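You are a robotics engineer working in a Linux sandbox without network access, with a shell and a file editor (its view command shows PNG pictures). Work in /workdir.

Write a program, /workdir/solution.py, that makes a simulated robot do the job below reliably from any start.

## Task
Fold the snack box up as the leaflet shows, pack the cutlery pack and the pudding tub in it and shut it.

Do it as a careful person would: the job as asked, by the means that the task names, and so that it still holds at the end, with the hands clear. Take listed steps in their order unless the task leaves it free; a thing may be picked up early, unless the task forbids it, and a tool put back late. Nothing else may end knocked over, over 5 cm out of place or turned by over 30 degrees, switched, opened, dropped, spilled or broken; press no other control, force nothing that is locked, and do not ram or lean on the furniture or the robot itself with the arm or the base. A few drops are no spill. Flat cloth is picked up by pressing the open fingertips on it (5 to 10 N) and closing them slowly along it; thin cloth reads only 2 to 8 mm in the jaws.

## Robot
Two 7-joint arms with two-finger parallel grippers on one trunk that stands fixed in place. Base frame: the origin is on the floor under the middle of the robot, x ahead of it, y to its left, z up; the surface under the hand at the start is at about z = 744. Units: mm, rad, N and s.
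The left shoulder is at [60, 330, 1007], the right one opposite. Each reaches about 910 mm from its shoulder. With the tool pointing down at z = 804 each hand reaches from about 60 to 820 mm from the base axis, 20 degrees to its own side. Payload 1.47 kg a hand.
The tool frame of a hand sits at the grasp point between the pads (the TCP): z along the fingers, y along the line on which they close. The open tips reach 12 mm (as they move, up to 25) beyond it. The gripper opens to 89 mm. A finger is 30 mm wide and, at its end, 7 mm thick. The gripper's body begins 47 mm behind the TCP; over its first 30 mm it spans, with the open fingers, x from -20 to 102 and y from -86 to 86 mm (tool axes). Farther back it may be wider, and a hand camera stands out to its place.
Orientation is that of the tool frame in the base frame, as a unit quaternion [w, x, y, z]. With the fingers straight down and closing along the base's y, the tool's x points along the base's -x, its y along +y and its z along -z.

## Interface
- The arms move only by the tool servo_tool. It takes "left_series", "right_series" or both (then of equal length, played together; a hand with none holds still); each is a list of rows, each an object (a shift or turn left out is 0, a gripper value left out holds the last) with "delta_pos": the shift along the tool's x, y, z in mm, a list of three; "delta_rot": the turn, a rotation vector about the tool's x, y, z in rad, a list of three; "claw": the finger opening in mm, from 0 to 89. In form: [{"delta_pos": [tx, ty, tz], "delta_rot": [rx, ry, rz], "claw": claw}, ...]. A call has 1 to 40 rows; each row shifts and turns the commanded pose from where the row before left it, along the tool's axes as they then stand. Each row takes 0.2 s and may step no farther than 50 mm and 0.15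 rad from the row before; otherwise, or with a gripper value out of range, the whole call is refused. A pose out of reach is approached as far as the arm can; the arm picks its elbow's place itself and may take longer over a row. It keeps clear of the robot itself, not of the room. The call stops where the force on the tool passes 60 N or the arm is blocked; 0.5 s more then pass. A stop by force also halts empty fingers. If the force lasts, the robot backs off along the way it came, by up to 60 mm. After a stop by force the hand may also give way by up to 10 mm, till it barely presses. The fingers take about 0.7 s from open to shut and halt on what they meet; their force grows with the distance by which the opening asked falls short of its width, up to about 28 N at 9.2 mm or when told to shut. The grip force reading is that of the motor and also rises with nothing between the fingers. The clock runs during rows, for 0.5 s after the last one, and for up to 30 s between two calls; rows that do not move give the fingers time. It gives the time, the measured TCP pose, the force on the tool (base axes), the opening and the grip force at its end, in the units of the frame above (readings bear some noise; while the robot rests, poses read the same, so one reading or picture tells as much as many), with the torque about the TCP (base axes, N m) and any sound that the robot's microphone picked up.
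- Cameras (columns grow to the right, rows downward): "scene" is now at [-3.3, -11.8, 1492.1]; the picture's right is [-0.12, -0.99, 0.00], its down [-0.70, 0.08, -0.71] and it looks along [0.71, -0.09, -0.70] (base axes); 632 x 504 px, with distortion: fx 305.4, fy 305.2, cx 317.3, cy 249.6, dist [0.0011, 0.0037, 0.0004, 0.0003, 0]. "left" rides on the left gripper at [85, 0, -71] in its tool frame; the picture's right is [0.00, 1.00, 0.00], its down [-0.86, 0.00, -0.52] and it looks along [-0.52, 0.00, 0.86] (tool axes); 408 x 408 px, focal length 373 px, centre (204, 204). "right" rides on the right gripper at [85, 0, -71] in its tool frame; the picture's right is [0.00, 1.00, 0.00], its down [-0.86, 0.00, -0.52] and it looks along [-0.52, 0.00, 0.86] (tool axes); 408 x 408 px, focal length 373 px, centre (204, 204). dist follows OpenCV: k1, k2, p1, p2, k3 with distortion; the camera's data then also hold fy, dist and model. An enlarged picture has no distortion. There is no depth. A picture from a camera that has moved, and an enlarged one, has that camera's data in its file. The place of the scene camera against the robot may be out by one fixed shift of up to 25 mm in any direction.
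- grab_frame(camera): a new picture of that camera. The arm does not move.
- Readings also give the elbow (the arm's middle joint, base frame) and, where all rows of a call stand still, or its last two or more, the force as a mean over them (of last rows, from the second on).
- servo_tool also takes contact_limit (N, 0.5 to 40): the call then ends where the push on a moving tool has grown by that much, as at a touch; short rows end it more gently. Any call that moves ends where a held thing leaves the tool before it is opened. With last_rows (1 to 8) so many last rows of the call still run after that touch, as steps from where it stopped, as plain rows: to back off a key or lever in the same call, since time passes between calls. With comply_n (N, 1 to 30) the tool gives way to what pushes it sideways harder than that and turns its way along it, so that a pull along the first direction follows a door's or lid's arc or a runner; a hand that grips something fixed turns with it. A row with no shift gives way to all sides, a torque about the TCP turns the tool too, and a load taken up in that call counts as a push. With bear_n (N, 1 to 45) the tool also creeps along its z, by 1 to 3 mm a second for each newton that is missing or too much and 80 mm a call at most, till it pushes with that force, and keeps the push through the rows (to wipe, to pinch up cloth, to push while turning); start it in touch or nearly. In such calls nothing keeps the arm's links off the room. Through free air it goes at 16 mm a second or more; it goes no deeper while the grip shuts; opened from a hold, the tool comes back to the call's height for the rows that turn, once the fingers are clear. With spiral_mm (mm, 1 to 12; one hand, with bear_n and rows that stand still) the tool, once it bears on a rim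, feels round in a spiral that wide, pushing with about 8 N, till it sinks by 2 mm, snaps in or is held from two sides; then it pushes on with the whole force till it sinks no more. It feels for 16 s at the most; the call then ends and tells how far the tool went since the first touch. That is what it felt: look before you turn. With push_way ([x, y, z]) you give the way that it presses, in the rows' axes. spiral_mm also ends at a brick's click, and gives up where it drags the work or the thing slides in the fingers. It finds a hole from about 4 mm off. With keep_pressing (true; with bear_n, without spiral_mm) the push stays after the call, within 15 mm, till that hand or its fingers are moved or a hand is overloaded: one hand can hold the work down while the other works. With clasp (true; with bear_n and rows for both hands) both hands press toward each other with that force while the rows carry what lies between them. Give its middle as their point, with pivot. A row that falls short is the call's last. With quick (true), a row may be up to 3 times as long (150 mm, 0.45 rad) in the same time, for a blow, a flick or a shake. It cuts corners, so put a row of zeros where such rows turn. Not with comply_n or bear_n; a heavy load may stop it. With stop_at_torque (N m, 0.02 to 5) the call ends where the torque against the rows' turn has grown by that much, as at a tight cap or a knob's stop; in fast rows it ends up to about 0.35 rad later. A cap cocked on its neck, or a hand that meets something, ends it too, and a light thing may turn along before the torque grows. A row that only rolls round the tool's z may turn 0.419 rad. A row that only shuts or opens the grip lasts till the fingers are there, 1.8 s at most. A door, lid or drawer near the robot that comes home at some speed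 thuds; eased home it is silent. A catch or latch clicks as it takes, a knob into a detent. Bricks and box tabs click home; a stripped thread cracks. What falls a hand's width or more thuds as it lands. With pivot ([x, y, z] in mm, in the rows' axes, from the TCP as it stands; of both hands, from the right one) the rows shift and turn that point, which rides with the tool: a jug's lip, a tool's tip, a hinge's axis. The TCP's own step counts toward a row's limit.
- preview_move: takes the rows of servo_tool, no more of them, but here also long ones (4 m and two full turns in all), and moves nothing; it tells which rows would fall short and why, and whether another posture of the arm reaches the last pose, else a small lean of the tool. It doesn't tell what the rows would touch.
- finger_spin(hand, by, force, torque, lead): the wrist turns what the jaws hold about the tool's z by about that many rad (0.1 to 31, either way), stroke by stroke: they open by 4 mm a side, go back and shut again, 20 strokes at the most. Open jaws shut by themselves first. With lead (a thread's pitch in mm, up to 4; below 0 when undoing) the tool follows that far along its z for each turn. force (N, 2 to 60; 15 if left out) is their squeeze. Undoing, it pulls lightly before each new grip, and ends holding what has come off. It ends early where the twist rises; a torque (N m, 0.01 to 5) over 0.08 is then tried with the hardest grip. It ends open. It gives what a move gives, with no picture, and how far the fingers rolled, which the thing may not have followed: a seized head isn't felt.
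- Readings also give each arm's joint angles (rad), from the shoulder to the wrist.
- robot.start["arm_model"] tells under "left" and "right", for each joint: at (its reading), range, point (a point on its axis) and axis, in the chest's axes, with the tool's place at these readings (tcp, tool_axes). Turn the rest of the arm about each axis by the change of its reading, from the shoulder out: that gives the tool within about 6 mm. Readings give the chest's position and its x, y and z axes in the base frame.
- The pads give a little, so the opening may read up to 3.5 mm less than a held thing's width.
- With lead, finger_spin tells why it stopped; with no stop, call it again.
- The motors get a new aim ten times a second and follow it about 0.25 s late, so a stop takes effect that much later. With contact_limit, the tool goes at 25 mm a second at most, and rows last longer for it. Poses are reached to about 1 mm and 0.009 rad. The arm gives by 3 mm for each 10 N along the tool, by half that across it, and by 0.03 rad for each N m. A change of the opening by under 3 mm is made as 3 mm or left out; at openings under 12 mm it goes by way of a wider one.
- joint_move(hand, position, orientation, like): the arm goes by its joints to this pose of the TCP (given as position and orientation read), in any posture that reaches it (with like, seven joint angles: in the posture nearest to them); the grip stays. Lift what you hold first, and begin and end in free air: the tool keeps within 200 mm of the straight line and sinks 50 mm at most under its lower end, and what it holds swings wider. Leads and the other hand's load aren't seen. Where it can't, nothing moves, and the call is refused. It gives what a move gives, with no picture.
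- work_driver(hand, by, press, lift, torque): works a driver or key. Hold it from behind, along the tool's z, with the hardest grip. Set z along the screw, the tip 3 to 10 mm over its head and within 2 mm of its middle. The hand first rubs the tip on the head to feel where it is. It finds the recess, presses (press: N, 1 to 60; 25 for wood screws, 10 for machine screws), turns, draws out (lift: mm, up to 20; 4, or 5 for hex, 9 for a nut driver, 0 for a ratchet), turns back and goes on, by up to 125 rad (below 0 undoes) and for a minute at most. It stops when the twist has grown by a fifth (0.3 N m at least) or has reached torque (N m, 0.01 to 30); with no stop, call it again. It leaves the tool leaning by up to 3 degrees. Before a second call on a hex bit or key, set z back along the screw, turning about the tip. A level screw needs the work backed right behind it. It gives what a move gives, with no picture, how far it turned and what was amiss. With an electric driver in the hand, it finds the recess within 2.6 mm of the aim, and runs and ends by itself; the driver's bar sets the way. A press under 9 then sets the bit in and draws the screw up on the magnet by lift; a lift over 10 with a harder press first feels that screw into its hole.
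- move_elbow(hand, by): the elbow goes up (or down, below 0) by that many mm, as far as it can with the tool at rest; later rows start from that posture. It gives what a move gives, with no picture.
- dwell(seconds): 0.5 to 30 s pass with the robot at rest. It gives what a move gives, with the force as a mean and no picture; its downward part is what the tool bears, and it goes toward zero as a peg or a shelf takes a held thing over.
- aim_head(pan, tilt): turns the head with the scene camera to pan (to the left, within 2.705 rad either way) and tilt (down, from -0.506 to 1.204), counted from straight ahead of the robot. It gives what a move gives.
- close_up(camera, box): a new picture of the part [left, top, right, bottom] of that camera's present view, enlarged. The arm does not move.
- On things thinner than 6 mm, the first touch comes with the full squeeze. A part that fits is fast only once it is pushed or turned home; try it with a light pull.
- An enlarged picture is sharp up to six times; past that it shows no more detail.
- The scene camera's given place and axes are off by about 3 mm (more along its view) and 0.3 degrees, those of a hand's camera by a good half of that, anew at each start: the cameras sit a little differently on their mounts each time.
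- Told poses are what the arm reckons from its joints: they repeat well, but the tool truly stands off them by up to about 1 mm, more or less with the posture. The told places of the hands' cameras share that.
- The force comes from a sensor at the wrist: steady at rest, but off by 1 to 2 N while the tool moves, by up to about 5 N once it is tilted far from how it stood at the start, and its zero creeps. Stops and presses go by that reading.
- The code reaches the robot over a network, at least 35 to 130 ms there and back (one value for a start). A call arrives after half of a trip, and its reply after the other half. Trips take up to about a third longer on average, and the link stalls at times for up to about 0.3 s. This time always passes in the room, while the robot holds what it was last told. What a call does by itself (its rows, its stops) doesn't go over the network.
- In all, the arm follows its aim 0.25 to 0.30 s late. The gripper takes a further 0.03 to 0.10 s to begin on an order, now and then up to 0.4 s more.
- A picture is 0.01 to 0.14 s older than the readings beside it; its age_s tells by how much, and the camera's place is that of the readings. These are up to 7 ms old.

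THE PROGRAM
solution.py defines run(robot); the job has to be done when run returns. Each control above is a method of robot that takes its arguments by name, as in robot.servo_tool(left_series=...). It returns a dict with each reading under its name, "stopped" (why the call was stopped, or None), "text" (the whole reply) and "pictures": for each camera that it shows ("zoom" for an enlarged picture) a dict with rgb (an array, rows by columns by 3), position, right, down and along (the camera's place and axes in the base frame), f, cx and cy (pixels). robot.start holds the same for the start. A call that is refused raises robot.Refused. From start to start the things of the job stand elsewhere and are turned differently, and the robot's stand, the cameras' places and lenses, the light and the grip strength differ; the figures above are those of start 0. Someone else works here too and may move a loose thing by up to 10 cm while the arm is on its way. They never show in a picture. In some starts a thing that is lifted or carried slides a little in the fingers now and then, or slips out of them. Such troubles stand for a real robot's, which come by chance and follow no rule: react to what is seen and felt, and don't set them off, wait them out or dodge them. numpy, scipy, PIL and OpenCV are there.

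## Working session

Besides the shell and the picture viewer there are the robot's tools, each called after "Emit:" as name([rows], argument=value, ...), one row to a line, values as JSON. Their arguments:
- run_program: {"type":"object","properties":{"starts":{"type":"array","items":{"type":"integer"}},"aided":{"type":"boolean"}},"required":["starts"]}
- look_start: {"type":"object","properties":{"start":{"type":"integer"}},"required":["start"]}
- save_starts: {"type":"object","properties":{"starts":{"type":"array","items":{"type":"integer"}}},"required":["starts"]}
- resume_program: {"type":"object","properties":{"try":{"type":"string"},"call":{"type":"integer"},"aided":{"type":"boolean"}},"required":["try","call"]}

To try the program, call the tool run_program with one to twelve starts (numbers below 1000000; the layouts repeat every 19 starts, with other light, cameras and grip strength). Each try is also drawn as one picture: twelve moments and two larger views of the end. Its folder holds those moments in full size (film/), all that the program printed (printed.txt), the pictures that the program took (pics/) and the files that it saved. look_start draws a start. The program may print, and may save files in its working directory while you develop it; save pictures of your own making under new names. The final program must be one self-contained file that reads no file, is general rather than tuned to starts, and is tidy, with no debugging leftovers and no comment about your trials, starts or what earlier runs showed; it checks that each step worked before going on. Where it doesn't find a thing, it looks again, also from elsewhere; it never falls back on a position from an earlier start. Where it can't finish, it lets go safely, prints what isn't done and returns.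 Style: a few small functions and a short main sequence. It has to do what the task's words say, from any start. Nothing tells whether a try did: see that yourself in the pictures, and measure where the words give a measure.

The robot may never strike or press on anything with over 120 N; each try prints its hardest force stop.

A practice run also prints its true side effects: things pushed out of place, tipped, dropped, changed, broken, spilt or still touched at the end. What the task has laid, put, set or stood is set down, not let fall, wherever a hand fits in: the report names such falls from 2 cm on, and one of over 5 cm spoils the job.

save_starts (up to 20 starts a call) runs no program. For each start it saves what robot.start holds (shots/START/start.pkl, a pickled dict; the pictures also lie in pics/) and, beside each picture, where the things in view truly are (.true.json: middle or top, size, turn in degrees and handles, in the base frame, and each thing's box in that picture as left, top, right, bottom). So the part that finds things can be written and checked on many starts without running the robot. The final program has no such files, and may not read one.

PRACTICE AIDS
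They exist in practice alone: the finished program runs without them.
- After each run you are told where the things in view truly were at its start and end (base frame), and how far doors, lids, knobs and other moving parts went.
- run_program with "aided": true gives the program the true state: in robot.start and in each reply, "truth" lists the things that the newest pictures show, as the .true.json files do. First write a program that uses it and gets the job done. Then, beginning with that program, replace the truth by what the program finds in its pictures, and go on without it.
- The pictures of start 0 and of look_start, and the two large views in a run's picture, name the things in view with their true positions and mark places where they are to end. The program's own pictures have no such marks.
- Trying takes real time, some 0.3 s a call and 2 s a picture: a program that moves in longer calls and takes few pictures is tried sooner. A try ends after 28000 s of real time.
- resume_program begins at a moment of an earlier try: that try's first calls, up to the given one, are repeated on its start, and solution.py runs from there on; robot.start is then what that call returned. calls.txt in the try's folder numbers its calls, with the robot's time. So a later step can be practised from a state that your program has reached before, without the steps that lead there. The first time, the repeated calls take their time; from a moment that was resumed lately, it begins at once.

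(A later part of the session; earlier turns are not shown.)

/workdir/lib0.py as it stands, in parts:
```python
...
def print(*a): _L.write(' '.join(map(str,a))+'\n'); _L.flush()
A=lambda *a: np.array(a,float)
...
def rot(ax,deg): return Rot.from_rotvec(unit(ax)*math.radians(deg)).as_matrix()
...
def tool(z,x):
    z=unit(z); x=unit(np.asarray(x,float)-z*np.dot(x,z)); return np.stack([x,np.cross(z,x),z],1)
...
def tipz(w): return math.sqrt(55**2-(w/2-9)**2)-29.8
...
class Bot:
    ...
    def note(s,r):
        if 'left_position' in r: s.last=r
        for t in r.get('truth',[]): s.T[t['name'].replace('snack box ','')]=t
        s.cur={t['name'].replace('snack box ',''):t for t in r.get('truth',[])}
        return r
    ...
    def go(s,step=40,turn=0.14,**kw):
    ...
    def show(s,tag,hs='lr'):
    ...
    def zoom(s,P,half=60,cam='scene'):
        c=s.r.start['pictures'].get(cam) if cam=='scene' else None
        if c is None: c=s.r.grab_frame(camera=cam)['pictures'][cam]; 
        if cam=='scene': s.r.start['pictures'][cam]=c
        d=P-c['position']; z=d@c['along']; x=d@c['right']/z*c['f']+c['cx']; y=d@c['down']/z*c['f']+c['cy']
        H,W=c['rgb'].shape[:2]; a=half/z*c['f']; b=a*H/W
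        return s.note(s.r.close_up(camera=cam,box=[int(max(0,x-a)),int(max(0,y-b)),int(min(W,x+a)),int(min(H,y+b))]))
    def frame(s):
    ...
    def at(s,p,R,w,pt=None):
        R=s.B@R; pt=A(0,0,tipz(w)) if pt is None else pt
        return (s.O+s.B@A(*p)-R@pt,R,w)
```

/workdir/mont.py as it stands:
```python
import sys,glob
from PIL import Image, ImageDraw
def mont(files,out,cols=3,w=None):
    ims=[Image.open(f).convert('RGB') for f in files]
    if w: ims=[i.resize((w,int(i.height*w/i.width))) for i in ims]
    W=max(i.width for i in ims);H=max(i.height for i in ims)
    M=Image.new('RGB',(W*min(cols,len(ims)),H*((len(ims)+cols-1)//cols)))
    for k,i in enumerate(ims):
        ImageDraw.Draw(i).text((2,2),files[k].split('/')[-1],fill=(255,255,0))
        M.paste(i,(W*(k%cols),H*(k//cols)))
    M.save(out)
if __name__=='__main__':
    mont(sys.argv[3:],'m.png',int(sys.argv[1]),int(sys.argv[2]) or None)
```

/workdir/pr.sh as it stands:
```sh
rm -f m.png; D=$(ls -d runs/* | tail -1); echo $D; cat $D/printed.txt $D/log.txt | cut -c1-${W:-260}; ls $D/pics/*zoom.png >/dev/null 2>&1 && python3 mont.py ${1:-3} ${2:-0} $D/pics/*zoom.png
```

Emit:
run_program(starts=[15], aided=true)

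```text
start 15: the program ran to its end; ended at 103 s after 73 calls; force stops 0; side effects: none; picture: runs/014_start15/film.png
truly, at the start (base frame, mm): snack box middle [568.0, -64.0, 751.0], turned -82.0 degrees; cutlery pack middle [631.0, 383.0, 766.0], turned -27.0 degrees; snack box inside top [572.0, -63.0, 752.0], turned -82.0 degrees; pudding tub middle [767.0, 402.0, 776.0], turned -115.0 degrees; snack box front wall middle [479.0, -76.0, 751.0], turned to 0.0 degrees (shut 90.0, open 0.0); snack box left front ear middle [464.0, 48.0, 751.0], turned to -0.0 degrees (shut 90.0, open 0.0); white kitchen board middle [679.0, 405.0, 754.0], turned -115.0 degrees; snack box right front ear middle [497.0, -199.0, 751.0], turned to -0.0 degrees (shut 90.0, open 0.0); snack box left outer wall middle [550.0, 67.0, 751.0], turned to -0.0 degrees (shut 90.0, open 0.0); snack box left wall top middle [545.0, 100.0, 751.0], turned to 0.0 degrees (shut 90.0, open 0.0); snack box left inner wall middle [541.0, 133.0, 751.0], turned to 0.0 degrees (shut 90.0, open 0.0); snack box right outer wall middle [586.0, -194.0, 751.0], turned to 0.0 degrees (shut 90.0, open 0.0); snack box back wall middle [656.0, -51.0, 751.0], turned to -0.0 degrees (shut 90.0, open 0.0); snack box right wall top middle [590.0, -227.0, 751.0], turned to 0.0 degrees (shut 90.0, open 0.0); snack box left back ear middle [638.0, 72.0, 751.0], turned to 0.0 degrees (shut 90.0, open 0.0); snack box right inner wall middle [595.0, -260.0, 751.0], turned to 0.0 degrees (shut 90.0, open 0.0)
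truly, at the end (base frame, mm): snack box middle [579.0, -42.0, 751.0], turned -82.0 degrees; cutlery pack middle [631.0, 383.0, 766.0], turned -27.0 degrees; snack box inside top [583.0, -41.0, 752.0], turned -82.0 degrees; pudding tub middle [767.0, 402.0, 776.0], turned -115.0 degrees; snack box front wall middle [491.0, -53.0, 751.0], turned to 0.0 degrees (shut 90.0, open 0.0); snack box back wall middle [668.0, -30.0, 751.0], turned to -0.0 degrees (shut 90.0, open 0.0); snack box right outer wall middle [597.0, -172.0, 751.0], turned to 0.0 degrees (shut 90.0, open 0.0); snack box right front ear middle [508.0, -176.0, 751.0], turned to 0.0 degrees (shut 90.0, open 0.0); snack box right wall top middle [601.0, -205.0, 751.0], turned to 0.0 degrees (shut 90.0, open 0.0); snack box left outer wall middle [562.0, 89.0, 751.0], turned to -0.0 degrees (shut 90.0, open 0.0); snack box right inner wall middle [605.0, -238.0, 751.0], turned to 0.0 degrees (shut 90.0, open 0.0); snack box left front ear middle [475.0, 70.0, 751.0], turned to 0.0 degrees (shut 90.0, open 0.0); snack box left back ear middle [650.0, 93.0, 751.0], turned to 0.0 degrees (shut 90.0, open 0.0); snack box lid middle [755.0, -18.0, 751.0], turned to 0.0 degrees (shut 90.0, open 0.0); snack box left wall top middle [557.0, 122.0, 751.0], turned to 0.0 degrees (shut 90.0, open 0.0); snack box right lid wing middle [772.0, -133.0, 751.0], turned to 0.0 degrees (shut 90.0, open 0.0)
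truly, parts that move: snack box front wall turns from 90 (shut) to 0 (open) degrees: 0 at the start, 0 to 0 on the way, 0 at the end; snack box left front ear turns from 90 (shut) to 0 (open) degrees: -0 at the start, -0 to -0 on the way, 0 at the end; snack box right front ear turns from 90 (shut) to 0 (open) degrees: -0 at the start, -0 to -0 on the way, 0 at the end; snack box left outer wall turns from 90 (shut) to 0 (open) degrees: -0 at the start, -0 to -0 on the way, -0 at the end; snack box left wall top turns from 90 (shut) to 0 (open) degrees: 0 at the start, 0 to 0 on the way, 0 at the end; snack box left inner wall turns from 90 (shut) to 0 (open) degrees: 0 at the start, 0 to 0 on the way, -0 at the end; snack box right outer wall turns from 90 (shut) to 0 (open) degrees: 0 at the start, 0 to 0 on the way, 0 at the end; snack box back wall turns from 90 (shut) to 0 (open) degrees: -0 at the start, -0 to -0 on the way, -0 at the end
```

```bash
cd /workdir; sh pr.sh
```

```text
runs/014_start15
(array([567.8, -63.9, 750.2]), -82.26)
STOP stopped in row 8 (right hand): the force on the tool changed by as much as was asked; the 
y 0 h 25.70 [0.0013 0.0015 1.    ]
  drag |r e1.5,2.9,4.0 F3.4,-1.2,7.7 w0.0 |  box -12,2,1 -83 0
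STOP stopped in row 7 (right hand): the force on the tool changed by as much as was asked; the 
y 10 h 27.90 [-0.1706 -0.0041  0.9853]
  drag |r e-3.0,0.8,3.7 F-2.7,-0.8,5.6 w0.0 |  box 8,0,1 -82 0
STOP stopped in row 7 (right hand): the force on the tool changed by as much as was asked; the 
y 20 h 29.00 [-0.3404 -0.003   0.9403]
  drag |r e2.0,2.6,3.9 F3.1,-0.3,5.6 w0.0 |  box -14,3,1 -83 0
STOP stopped in row 7 (right hand): the force on the tool changed by as much as was asked; the 
y 30 h 29.60 [-0.505   0.0036  0.8631]
  drag |r e-2.4,1.6,4.0 F-2.5,0.1,5.2 w0.0 |  box 12,1,1 -82 0
STOP stopped in row 7 (right hand): the force on the tool changed by as much as was asked; the 
y 40 h 29.50 [-0.642  -0.0026  0.7667]
  drag |r e3.5,2.6,3.8 F2.5,0.6,4.4 w0.0 |  box -16,2,1 -83 0
STOP stopped in row 7 (right hand): the force on the tool changed by as much as was asked; the 
y 50 h 28.30 [-0.7672 -0.0049  0.6414]
  drag |r e-4.4,-0.0,3.9 F-2.7,-0.3,5.7 w0.0 |  box 16,-0,1 -82 0
STOP stopped in row 6 (right hand): the force on the tool changed by as much as was asked; the 
y 60 h 26.10 [-0.8669  0.007   0.4984]
  drag |r e2.8,1.7,4.0 F4.8,-0.1,8.1 w0.0 |  box -19,3,1 -83 0
STOP stopped in row 8 (right hand): the force on the tool changed by as much as was asked; the 
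x 10 h 25.60 [-0.0048  0.1754  0.9845]
  drag |r e-2.7,0.8,3.6 F-3.1,0.1,4.9 w0.0 |  box 7,0,1 -83 0
STOP stopped in row 9 (right hand): the force on the tool changed by as much as was asked; the 
x 20 h 25.20 [0.0019 0.3397 0.9405]
  drag |r e2.5,2.3,3.7 F2.9,0.5,5.5 w0.0 |  box -13,3,1 -83 0
STOP stopped in row 9 (right hand): the force on the tool changed by as much as was asked; the 
x 30 h 24.30 [-0.006   0.5008  0.8655]
  drag |r e-3.6,0.9,3.7 F-3.3,0.0,5.0 w0.0 |  box 9,0,1 -83 0
STOP stopped in row 9 (right hand): the force on the tool changed by as much as was asked; the 
x 45 h 22.30 [-0.0023  0.7116  0.7026]
  drag |r e3.4,2.2,4.0 F4.6,-0.7,8.2 w0.0 |  box -15,2,1 -83 0
STOP stopped in row 3 (right hand): the force on the tool changed by as much as was asked; the 
x 60 h 26.10 [0.0035 0.8613 0.5082]
  drag |r e-3.7,0.6,3.8 F-3.6,-0.3,6.6 w0.0 |  box 14,-1,1 -82 0
```

```bash
cd /workdir; cat lib0.py - > solution.py <<'E'
def run(robot):
    b=Bot(robot); b.z0=750.2
    print(b.frame())
    H=rot(Y,-25)@tool(-Z,-X); hp=A(15,0,24.3)
    R=lambda a:rot(X,a)@tool(-Z,-Y)
    pt=A(-15,0,tipz(0))
    b.go(right=b.at((-25,-126,100),R(0),0,pt),left=b.at((-200,30,150),H,0,hp))
    b.note(robot.grab_frame(camera='scene'))
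    b.go(left=b.at((-35,35,10),H,0,hp),right=b.at((-25,-124,10),R(-1),0,pt))
    b.go(left=b.at((-37,33,-12),H,0,hp),right=b.at((-25,-124,0),R(-1),0,pt),step=3); b.show('lpress')
    z=0.3
    b.go(right=b.at((-25,-118,z),R(-1),0,pt),step=4); b.show('push')
    def arc(a,r,t,u=45): return b.at((u,-58.5-r*math.cos(math.radians(a)),z+r*math.sin(math.radians(a))),R(t),0,pt)
    b.go(right=[arc(5,56,0,-25),arc(16,55,3,-25)],step=10); b.show('lift')
    b.go(right=[arc(25,53,10,-25),arc(35,50,15,-25)],step=10); b.show('lift')
    b.go(right=[arc(45,40,15,-25)],step=10); b.show('45','r')
    if b.cur['front wall']['now']<20: return b.zoom(b.O,300)
    b.go(right=[arc(45,40,0)],step=20); b.show('45','r')
    c=45
    for a in(30,20,60,40,20,90,70,50,30,120,90,60,40,150,120,90,60,40,90,40):
        b.go(right=[arc(x,45,0) for x in np.linspace(c,a,5)[1:]],step=30); b.show('a%d'%a,'r'); c=a
    b.note(robot.dwell(seconds=10)); b.show('dwell')
    b.go(right=[arc(x,45,0) for x in np.linspace(c,160,8)[1:]],step=30); b.show('a160','r')
    b.note(robot.dwell(seconds=5)); b.show('dwell')
    b.go(right=[arc(x,45,0) for x in np.linspace(160,40,8)[1:]],step=30); b.show('a40','r')
    b.note(robot.dwell(seconds=10)); b.show('dwell')
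    b.zoom(b.O,300)
E
```

```text
(no output)
```

Emit:
run_program(starts=[15], aided=true)

```text
start 15: the program crashed; ended at 3 s after 1 calls; force stops 0; side effects: none; picture: runs/015_start15/film.png
truly, at the start (base frame, mm): snack box middle [568.0, -64.0, 751.0], turned -82.0 degrees; cutlery pack middle [631.0, 383.0, 766.0], turned -27.0 degrees; snack box inside top [572.0, -63.0, 752.0], turned -82.0 degrees; pudding tub middle [767.0, 402.0, 776.0], turned -115.0 degrees; snack box front wall middle [479.0, -76.0, 751.0], turned to 0.0 degrees (shut 90.0, open 0.0); snack box left front ear middle [464.0, 48.0, 751.0], turned to -0.0 degrees (shut 90.0, open 0.0); white kitchen board middle [679.0, 405.0, 754.0], turned -115.0 degrees; snack box right front ear middle [497.0, -199.0, 751.0], turned to -0.0 degrees (shut 90.0, open 0.0); snack box left outer wall middle [550.0, 67.0, 751.0], turned to -0.0 degrees (shut 90.0, open 0.0); snack box left wall top middle [545.0, 100.0, 751.0], turned to 0.0 degrees (shut 90.0, open 0.0); snack box left inner wall middle [541.0, 133.0, 751.0], turned to 0.0 degrees (shut 90.0, open 0.0); snack box right outer wall middle [586.0, -194.0, 751.0], turned to 0.0 degrees (shut 90.0, open 0.0); snack box back wall middle [656.0, -51.0, 751.0], turned to -0.0 degrees (shut 90.0, open 0.0); snack box right wall top middle [590.0, -227.0, 751.0], turned to 0.0 degrees (shut 90.0, open 0.0); snack box left back ear middle [638.0, 72.0, 751.0], turned to 0.0 degrees (shut 90.0, open 0.0); snack box right inner wall middle [595.0, -260.0, 751.0], turned to 0.0 degrees (shut 90.0, open 0.0)
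truly, at the end (base frame, mm): snack box middle [568.0, -64.0, 751.0], turned -82.0 degrees; cutlery pack middle [631.0, 383.0, 766.0], turned -27.0 degrees; snack box inside top [572.0, -63.0, 752.0], turned -82.0 degrees; pudding tub middle [767.0, 402.0, 776.0], turned -115.0 degrees; snack box front wall middle [479.0, -76.0, 751.0], turned to 0.0 degrees (shut 90.0, open 0.0); snack box left front ear middle [464.0, 48.0, 751.0], turned to -0.0 degrees (shut 90.0, open 0.0); snack box right front ear middle [497.0, -199.0, 751.0], turned to -0.0 degrees (shut 90.0, open 0.0); white kitchen board middle [679.0, 405.0, 754.0], turned -115.0 degrees; snack box left outer wall middle [550.0, 67.0, 751.0], turned to -0.0 degrees (shut 90.0, open 0.0); snack box left inner wall middle [541.0, 133.0, 751.0], turned to 0.0 degrees (shut 90.0, open 0.0); snack box left wall top middle [545.0, 100.0, 751.0], turned to 0.0 degrees (shut 90.0, open 0.0); snack box right outer wall middle [586.0, -194.0, 751.0], turned to 0.0 degrees (shut 90.0, open 0.0); snack box back wall middle [656.0, -51.0, 751.0], turned to -0.0 degrees (shut 90.0, open 0.0); snack box right wall top middle [590.0, -227.0, 751.0], turned to 0.0 degrees (shut 90.0, open 0.0); snack box left back ear middle [638.0, 72.0, 751.0], turned to 0.0 degrees (shut 90.0, open 0.0); snack box right inner wall middle [595.0, -260.0, 751.0], turned to 0.0 degrees (shut 90.0, open 0.0)
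truly, parts that move: snack box front wall turns from 90 (shut) to 0 (open) degrees: 0 at the start, 0 to 0 on the way, 0 at the end; snack box left front ear turns from 90 (shut) to 0 (open) degrees: -0 at the start, -0 to -0 on the way, -0 at the end; snack box right front ear turns from 90 (shut) to 0 (open) degrees: -0 at the start, -0 to -0 on the way, -0 at the end; snack box left outer wall turns from 90 (shut) to 0 (open) degrees: -0 at the start, -0 to -0 on the way, -0 at the end; snack box left wall top turns from 90 (shut) to 0 (open) degrees: 0 at the start, 0 to 0 on the way, 0 at the end; snack box left inner wall turns from 90 (shut) to 0 (open) degrees: 0 at the start, 0 to 0 on the way, 0 at the end; snack box right outer wall turns from 90 (shut) to 0 (open) degrees: 0 at the start, 0 to 0 on the way, 0 at the end; snack box back wall turns from 90 (shut) to 0 (open) degrees: -0 at the start, -0 to -0 on the way, -0 at the end
Traceback (most recent call last):
  File "solution.py", line 101, in run
    b.go(right=b.at((-25,-126,100),R(0),0,pt),left=b.at((-200,30,150),H,0,hp))
    ~~~~^^^^^^^^^^^^^^^^^^^^^^^^^^^^^^^^^^^^^^^^^^^^^^^^^^^^^^^^^^^^^^^^^^^^^^
  File "solution.py", line 60, in go
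    s.show('SHORT'); print(r['text']); raise RuntimeError('short')
                                       ^^^^^^^^^^^^^^^^^^^^^^^^^^^
RuntimeError: short
```

```bash
cd /workdir; sh pr.sh
```

```text
runs/015_start15
Traceback (most recent call last):
  File "solution.py", line 101, in run
    b.go(right=b.at((-25,-126,100),R(0),0,pt),left=b.at((-200,30,150),H,0,hp))
    ~~~~^^^^^^^^^^^^^^^^^^^^^^^^^^^^^^^^^^^^^^^^^^^^^^^^^^^^^^^^^^^^^^^^^^^^^^
  File "solution.py", line 60, in go
    s.show('SHORT'); print(r['text']); raise RuntimeError('short')
                                       ^^^^^^^^^^^^^^^^^^^^^^^^^^^
RuntimeError: short
(array([567.8, -63.9, 750.2]), -82.26)
SHORT |l e-203.0,-33.4,112.7 F0.1,0.1,0.1 w0.0 |r e-12.2,-27.6,164.5 F-0.0,-0.2,0.0 w0.0 |  box 0,0,1 -82 0
t: 2.9
left_position: [510.6, 331.7, 1041.3]
left_orientation: [-0.012, -0.434, 0.9, -0.04]
left_wrist_force: [0.1, -0.1, 0.1]
left_ft_torque: [0.01, 0.02, 0.0]
left_gripper_width: 0.0
left_grasp_force: 22.9
left_joint angles: [-2.4, -1.691, 0.648, 1.805, 1.557, 2.557, 3.061]
left_elbow: [298.8, 153.2, 1012.9]
left hand out of reach, approached as far as the arm can: row 7 (row 7: joint 7 at its end (1 is at the shoulder); short by 4.0 mm and 0.07 rad)
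right_position: [395.7, -49.7, 1039.2]
right_orientation: [-0.001, -0.014, 1.0, 0.0]
right_wrist_force: [-0.2, 0.0, 0.0]
right_ft_torque: [0.0, -0.03, 0.01]
right_gripper_width: 0.0
right_grasp_force: 22.5
right_joint angles: [0.579, -0.141, 0.11, 1.986, 0.016, 1.297, -2.487]
right_elbow: [66.0, -319.0, 1304.0]
left joints allow a turn about the tool's z of: [6.109, 0.0]
right joints allow a turn about the tool's z of: [5.585, -0.524]
chest position: [-0.1, 0.1, 1006.9]
chest axes: [[1.0, 0.0, 0.0], [0.0, 1.0, 0.0], [0.0, 0.0, 1.0]]
head pan, tilt: [0.227, 0.841]
```

```bash
cd /workdir; python3 - <<'E'
import pickle,numpy as np
from scipy.spatial.transform import Rotation as Rot
np.set_printoptions(suppress=True,linewidth=200)
for s in range(19):
    st=pickle.load(open(f'shots/{s}/start.pkl','rb'))
    print(s,st['left_joint angles'],st['right_joint angles'])
for h in('left','right'):
    m=st['arm_model'][h]; P=np.array(m['point']+[m['tcp']]); Ax=np.array(m['axis']+m['tool_axes'])
    for i in range(7):
        R=Rot.from_rotvec(Ax[i]*-m['at'][i]).as_matrix()
        P[i+1:]=(P[i+1:]-P[i])@R.T+P[i]; Ax[i+1:]=Ax[i+1:]@R.T
    print(h,P.round(1).tolist(),Ax.round(2).tolist())
E
```

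```text
0 [0.813, -0.171, -0.326, 2.133, -0.059, 1.171, -2.628] [1.143, -0.342, -0.623, 2.016, -0.201, 1.408, -2.56]
1 [0.887, -0.253, -0.401, 2.0, -0.101, 1.375, -2.627] [1.147, -0.34, -0.628, 2.037, -0.201, 1.388, -2.559]
2 [0.831, -0.183, -0.33, 1.974, -0.061, 1.342, -2.62] [0.984, -0.384, -0.326, 2.103, -0.122, 1.407, -2.442]
3 [0.588, -0.115, -0.084, 2.056, -0.01, 1.203, -2.632] [1.494, -0.763, -0.998, 2.196, -0.627, 1.449, -2.403]
4 [0.667, -0.166, -0.182, 2.049, -0.031, 1.257, -2.642] [1.421, -0.653, -1.093, 2.253, -0.597, 1.283, -2.522]
5 [0.66, -0.145, 0.051, 1.925, 0.009, 1.361, -2.431] [-1.213, -0.361, 0.726, 2.007, 0.239, 1.415, 2.585]
6 [0.548, -0.382, -0.187, 2.124, -0.072, 1.395, -2.756] [0.946, -0.173, -0.428, 1.997, -0.075, 1.304, -2.599]
7 [0.428, 0.068, 0.197, 1.922, -0.014, 1.152, -2.51] [1.269, -0.892, -0.883, 2.159, -0.646, 1.635, -2.574]
8 [1.253, -0.653, -0.902, 2.232, -0.506, 1.379, -2.574] [1.152, -0.33, -0.641, 2.082, -0.201, 1.335, -2.557]
9 [0.36, -0.298, -0.112, 2.185, -0.035, 1.253, -2.878] [1.895, -0.527, -1.431, 1.962, -0.543, 1.302, -2.498]
10 [0.759, -0.223, -0.08, 1.995, -0.019, 1.37, -2.457] [1.71, -0.562, -1.351, 1.929, -0.559, 1.382, -2.627]
11 [0.712, 0.307, 0.091, 1.585, -0.03, 1.251, -2.334] [-1.515, -0.246, -0.031, 2.229, -0.009, 1.159, 1.599]
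12 [0.908, -0.281, -0.431, 2.044, -0.12, 1.356, -2.625] [1.557, -0.705, -0.899, 2.129, -0.532, 1.508, -2.309]
13 [0.597, -0.099, -0.079, 2.019, -0.009, 1.222, -2.621] [0.946, -0.955, -0.469, 2.621, -0.382, 1.433, -2.426]
14 [0.656, -0.188, -0.201, 2.18, -0.04, 1.147, -2.665] [1.141, -0.45, -0.66, 2.183, -0.279, 1.333, -2.543]
15 [-1.232, -0.269, 0.99, 1.895, 0.227, 1.4, 2.84] [0.581, -0.155, 0.117, 1.885, 0.019, 1.41, -2.447]
16 [0.621, -0.168, 0.075, 1.916, 0.012, 1.393, -2.449] [1.395, -0.819, -1.009, 2.128, -0.667, 1.534, -2.552]
17 [0.618, -0.169, 0.073, 1.915, 0.014, 1.395, -2.452] [1.321, -0.812, -0.888, 2.044, -0.6, 1.663, -2.587]
18 [0.894, -0.312, -0.232, 2.051, -0.072, 1.396, -2.457] [1.1, -0.642, -0.641, 2.236, -0.368, 1.454, -2.534]
left [[60.0, 330.0, 0.0], [60.0, 330.0, 0.0], [59.9, 330.0, 293.0], [112.5, 329.9, 293.0], [35.0, 330.0, 635.5], [35.0, 330.0, 635.5], [-40.9, 330.0, 732.5], [-40.9, 330.0, 882.3]] [[0.0, 0.0, -1.0], [-0.0, 1.0, 0.0], [0.0, -0.0, -1.0], [0.0, 1.0, -0.0], [-0.0, 0.0, -1.0], [-0.0, 1.0, 0.0], [-0.0, -0.0, -1.0], [-1.0, 0.0, 0.0], [-0.0, -1.0, 0.0], [0.0, 0.0, 1.0]]
right [[60.0, -330.0, 0.0], [60.0, -330.0, 0.0], [60.0, -330.0, 293.0], [112.5, -330.0, 293.0], [35.0, -330.0, 635.4], [35.0, -330.0, 635.4], [-40.9, -330.0, 732.5], [-40.9, -330.1, 882.3]] [[0.0, 0.0, 1.0], [-0.0, 1.0, 0.0], [0.0, -0.0, 1.0], [-0.0, 1.0, 0.0], [0.0, -0.0, 1.0], [-0.0, 1.0, 0.0], [0.0, -0.0, 1.0], [-1.0, -0.0, 0.0], [0.0, -1.0, -0.0], [0.0, -0.0, 1.0]]
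```

```bash
cd /workdir; sed -i 's/750.2/738.4/' solution.py
```

```text
(no output)
```

Emit:
run_program(starts=[10], aided=true)

```text
start 10: the program ran to its end; ended at 17 s after 9 calls; force stops 0; side effects: snack box is still touched; picture: runs/016_start10/film.png
truly, at the start (base frame, mm): snack box middle [490.0, -201.0, 739.0], turned -92.0 degrees; cutlery pack middle [656.0, 57.0, 755.0], turned 11.0 degrees; snack box inside top [494.0, -201.0, 740.0], turned -92.0 degrees; pudding tub middle [751.0, 156.0, 764.0], turned -77.0 degrees; snack box right outer wall middle [484.0, -333.0, 739.0], turned to -0.0 degrees (shut 90.0, open 0.0); snack box right back ear middle [572.0, -329.0, 739.0], turned to 0.0 degrees (shut 90.0, open 0.0); snack box right wall top middle [483.0, -366.0, 739.0], turned to -0.0 degrees (shut 90.0, open 0.0); snack box back wall middle [579.0, -205.0, 739.0], turned to -0.0 degrees (shut 90.0, open 0.0); snack box right inner wall middle [481.0, -399.0, 739.0], turned to 0.0 degrees (shut 90.0, open 0.0); snack box right front ear middle [397.0, -321.0, 739.0], turned to -0.0 degrees (shut 90.0, open 0.0); snack box right lid wing middle [664.0, -324.0, 739.0], turned to 0.0 degrees (shut 90.0, open 0.0); snack box front wall middle [401.0, -197.0, 739.0], turned to 0.0 degrees (shut 90.0, open 0.0); snack box lid middle [668.0, -209.0, 739.0], turned to 0.0 degrees (shut 90.0, open 0.0); snack box left inner wall middle [498.0, -3.0, 739.0], turned to 0.0 degrees (shut 90.0, open 0.0); snack box left back ear middle [583.0, -80.0, 739.0], turned to 0.0 degrees (shut 90.0, open 0.0); snack box left outer wall middle [496.0, -69.0, 739.0], turned to -0.0 degrees (shut 90.0, open 0.0)
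truly, at the end (base frame, mm): snack box middle [498.0, -202.0, 739.0], turned -92.0 degrees; cutlery pack middle [656.0, 57.0, 755.0], turned 11.0 degrees; pudding tub middle [751.0, 156.0, 764.0], turned -77.0 degrees; snack box front wall middle [409.0, -198.0, 741.0], turned to 3.3 degrees (shut 90.0, open 0.0); snack box back wall middle [588.0, -206.0, 739.0], turned to 0.0 degrees (shut 90.0, open 0.0); snack box left outer wall middle [504.0, -70.0, 739.0], turned to 0.0 degrees (shut 90.0, open 0.0); snack box left back ear middle [592.0, -81.0, 739.0], turned to 0.1 degrees (shut 90.0, open 0.0); snack box left front ear middle [416.0, -74.0, 741.0], turned to 0.0 degrees (shut 90.0, open 0.0); snack box left wall top middle [506.0, -37.0, 739.0], turned to 0.0 degrees (shut 90.0, open 0.0); snack box lid middle [676.0, -209.0, 739.0], turned to -0.0 degrees (shut 90.0, open 0.0); snack box right front ear middle [405.0, -322.0, 741.0], turned to 0.0 degrees (shut 90.0, open 0.0); snack box right back ear middle [581.0, -330.0, 739.0], turned to 0.0 degrees (shut 90.0, open 0.0); snack box right outer wall middle [493.0, -334.0, 739.0], turned to 0.0 degrees (shut 90.0, open 0.0); snack box left inner wall middle [507.0, -4.0, 739.0], turned to 0.0 degrees (shut 90.0, open 0.0); snack box left lid wing middle [683.0, -94.0, 739.0], turned to 0.0 degrees (shut 90.0, open 0.0); snack box right lid wing middle [673.0, -325.0, 739.0], turned to 0.0 degrees (shut 90.0, open 0.0)
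truly, parts that move: snack box right outer wall turns from 90 (shut) to 0 (open) degrees: -0 at the start, -0 to -0 on the way, 0 at the end; snack box right back ear turns from 90 (shut) to 0 (open) degrees: 0 at the start, 0 to 0 on the way, 0 at the end; snack box right wall top turns from 90 (shut) to 0 (open) degrees: -0 at the start, -0 to -0 on the way, -0 at the end; snack box back wall turns from 90 (shut) to 0 (open) degrees: -0 at the start, -0 to -0 on the way, 0 at the end; snack box right inner wall turns from 90 (shut) to 0 (open) degrees: 0 at the start, 0 to 0 on the way, 0 at the end; snack box right front ear turns from 90 (shut) to 0 (open) degrees: -0 at the start, -0 to -0 on the way, 0 at the end; snack box right lid wing turns from 90 (shut) to 0 (open) degrees: 0 at the start, 0 to 0 on the way, 0 at the end; snack box front wall turns from 90 (shut) to 0 (open) degrees: 0 at the start, 0 to 12.2 on the way, 3.3 at the end
```

```bash
cd /workdir; sh pr.sh
```

```text
runs/016_start10
(array([ 489.7, -200.8,  738.4]), -92.42)
lpress |l e1.4,1.4,12.8 F-6.1,-7.0,16.7 w0.0 |r e-0.1,-0.7,-0.2 F-0.2,-0.0,1.2 w0.0 |  box 0,0,1 -92 0
push |l e1.5,1.5,12.8 F-5.8,-6.7,16.7 w0.0 |r e0.3,-1.9,-0.7 F1.3,-3.9,5.7 w0.0 |  box 0,0,1 -92 0
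lift |l e2.0,4.1,12.8 F-2.7,-0.9,13.1 w0.0 |r e-0.2,-2.9,-2.4 F-0.5,-4.6,-1.0 w0.0 | FW=12 box 0,4,1 -93 0
lift |l e1.7,5.9,12.9 F-2.1,1.0,13.1 w0.0 |r e0.4,-0.8,-1.1 F0.3,-0.5,-0.1 w0.0 | FW=3 box 1,8,1 -92 0
45 |r e0.2,-0.7,-0.8 F-0.1,-0.1,-0.1 w0.0 | FW=3 box 1,8,1 -92 0
```

```bash
cd /workdir; sed -i 's/\[arc(5,56,0,-25),arc(16,55,3,-25)\]/[arc(5,55,1,-25),arc(12,52,12,-25)]/; s/\[arc(25,53,10,-25),arc(35,50,15,-25)\]/[arc(19,48,24,-25),arc(28,42,30,-25)]/; s/(-37,33,-12)/(-37,33,-17)/; s/    b.go(right=\[arc(45,40,0)\]/    b.frame(); b.go(right=[arc(45,40,0)]/' solution.py
```

```text
(no output)
```

Emit:
run_program(starts=[10], aided=true)

```text
start 10: the program crashed; ended at 13 s after 4 calls; force stops 0; side effects: snack box is still touched; picture: runs/017_start10/film.png
truly, at the start (base frame, mm): snack box middle [490.0, -201.0, 739.0], turned -92.0 degrees; cutlery pack middle [656.0, 57.0, 755.0], turned 11.0 degrees; snack box inside top [494.0, -201.0, 740.0], turned -92.0 degrees; pudding tub middle [751.0, 156.0, 764.0], turned -77.0 degrees; snack box right outer wall middle [484.0, -333.0, 739.0], turned to -0.0 degrees (shut 90.0, open 0.0); snack box right back ear middle [572.0, -329.0, 739.0], turned to 0.0 degrees (shut 90.0, open 0.0); snack box right wall top middle [483.0, -366.0, 739.0], turned to -0.0 degrees (shut 90.0, open 0.0); snack box back wall middle [579.0, -205.0, 739.0], turned to -0.0 degrees (shut 90.0, open 0.0); snack box right inner wall middle [481.0, -399.0, 739.0], turned to 0.0 degrees (shut 90.0, open 0.0); snack box right front ear middle [397.0, -321.0, 739.0], turned to -0.0 degrees (shut 90.0, open 0.0); snack box right lid wing middle [664.0, -324.0, 739.0], turned to 0.0 degrees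 (shut 90.0, open 0.0); snack box front wall middle [401.0, -197.0, 739.0], turned to 0.0 degrees (shut 90.0, open 0.0); snack box lid middle [668.0, -209.0, 739.0], turned to 0.0 degrees (shut 90.0, open 0.0); snack box left inner wall middle [498.0, -3.0, 739.0], turned to 0.0 degrees (shut 90.0, open 0.0); snack box left back ear middle [583.0, -80.0, 739.0], turned to 0.0 degrees (shut 90.0, open 0.0); snack box left outer wall middle [496.0, -69.0, 739.0], turned to -0.0 degrees (shut 90.0, open 0.0)
truly, at the end (base frame, mm): snack box middle [490.0, -201.0, 739.0], turned -92.0 degrees; cutlery pack middle [656.0, 57.0, 755.0], turned 11.0 degrees; pudding tub middle [751.0, 156.0, 764.0], turned -77.0 degrees; snack box front wall middle [401.0, -197.0, 739.0], turned to 0.0 degrees (shut 90.0, open 0.0); snack box back wall middle [580.0, -205.0, 739.0], turned to 0.0 degrees (shut 90.0, open 0.0); snack box left outer wall middle [496.0, -69.0, 739.0], turned to 0.0 degrees (shut 90.0, open 0.0); snack box left back ear middle [583.0, -81.0, 739.0], turned to 0.0 degrees (shut 90.0, open 0.0); snack box left front ear middle [408.0, -73.0, 739.0], turned to 0.0 degrees (shut 90.0, open 0.0); snack box left wall top middle [497.0, -36.0, 739.0], turned to -0.0 degrees (shut 90.0, open 0.0); snack box lid middle [668.0, -209.0, 739.0], turned to -0.0 degrees (shut 90.0, open 0.0); snack box right front ear middle [397.0, -322.0, 739.0], turned to 0.0 degrees (shut 90.0, open 0.0); snack box left lid wing middle [674.0, -93.0, 739.0], turned to 0.0 degrees (shut 90.0, open 0.0); snack box left inner wall middle [499.0, -3.0, 739.0], turned to -0.0 degrees (shut 90.0, open 0.0); snack box right lid wing middle [664.0, -325.0, 739.0], turned to 0.0 degrees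 (shut 90.0, open 0.0); snack box tuck flap middle [753.0, -212.0, 739.0], turned to 0.0 degrees (shut 90.0, open 0.0); snack box right inner wall middle [482.0, -399.0, 739.0], turned to -0.0 degrees (shut 90.0, open 0.0)
truly, parts that move: snack box right outer wall turns from 90 (shut) to 0 (open) degrees: -0 at the start, -0 to -0 on the way, 0 at the end; snack box right back ear turns from 90 (shut) to 0 (open) degrees: 0 at the start, 0 to 0 on the way, 0 at the end; snack box right wall top turns from 90 (shut) to 0 (open) degrees: -0 at the start, -0 to -0 on the way, -0 at the end; snack box back wall turns from 90 (shut) to 0 (open) degrees: -0 at the start, -0 to -0 on the way, 0 at the end; snack box right inner wall turns from 90 (shut) to 0 (open) degrees: 0 at the start, 0 to 0 on the way, -0 at the end; snack box right front ear turns from 90 (shut) to 0 (open) degrees: -0 at the start, -0 to -0 on the way, 0 at the end; snack box right lid wing turns from 90 (shut) to 0 (open) degrees: 0 at the start, 0 to 0 on the way, 0 at the end; snack box front wall turns from 90 (shut) to 0 (open) degrees: 0 at the start, 0 to 0 on the way, 0 at the end
Traceback (most recent call last):
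  File "solution.py", line 104, in run
    b.go(left=b.at((-37,33,-17),H,0,hp),right=b.at((-25,-124,0),R(-1),0,pt),step=3); b.show('lpress')
    ~~~~^^^^^^^^^^^^^^^^^^^^^^^^^^^^^^^^^^^^^^^^^^^^^^^^^^^^^^^^^^^^^^^^^^^^^^^^^^^
  File "solution.py", line 60, in go
    s.show('SHORT'); print(r['text']); raise RuntimeError('short')
                                       ^^^^^^^^^^^^^^^^^^^^^^^^^^^
RuntimeError: short
```

```bash
cd /workdir; sh pr.sh
```

```text
runs/017_start10
Traceback (most recent call last):
  File "solution.py", line 104, in run
    b.go(left=b.at((-37,33,-17),H,0,hp),right=b.at((-25,-124,0),R(-1),0,pt),step=3); b.show('lpress')
    ~~~~^^^^^^^^^^^^^^^^^^^^^^^^^^^^^^^^^^^^^^^^^^^^^^^^^^^^^^^^^^^^^^^^^^^^^^^^^^^
  File "solution.py", line 60, in go
    s.show('SHORT'); print(r['text']); raise RuntimeError('short')
                                       ^^^^^^^^^^^^^^^^^^^^^^^^^^^
RuntimeError: short
(array([ 489.7, -200.8,  738.4]), -92.42)
SHORT |l e2.3,1.7,17.7 F-7.7,-8.2,22.2 w0.0 |r e-0.0,-0.8,-0.2 F0.7,-0.6,2.6 w0.0 |  box 0,0,1 -92 0
t: 13.0
left_position: [525.7, -170.9, 767.5]
left_orientation: [0.153, 0.706, 0.674, -0.157]
left_wrist_force: [-7.9, 8.0, 22.2]
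left_ft_torque: [0.1, 0.14, 0.04]
left_gripper_width: 0.0
left_grasp_force: 22.2
left_joint angles: [0.782, 0.819, -0.026, 1.532, 0.654, 0.586, 1.777]
left_elbow: [238.2, 155.1, 1169.1]
right_position: [351.5, -169.9, 762.9]
right_orientation: [-0.007, 0.023, 1.0, 0.0]
right_wrist_force: [-0.6, -0.7, 2.6]
right_ft_torque: [-0.01, -0.03, 0.0]
right_gripper_width: 0.0
right_grasp_force: 19.1
right_joint angles: [2.133, -0.269, -1.745, 2.704, -0.593, 0.476, -2.171]
right_elbow: [150.0, -375.9, 1286.9]
left joints allow a turn about the tool's z of: [5.76, -1.396]
right joints allow a turn about the tool's z of: [5.585, -1.222]
chest position: [-0.6, 0.2, 1007.1]
chest axes: [[1.0, 0.0, 0.0006], [0.0, 1.0, -0.0003], [-0.0006, 0.0003, 1.0]]
head pan, tilt: [-0.134, 0.888]
```

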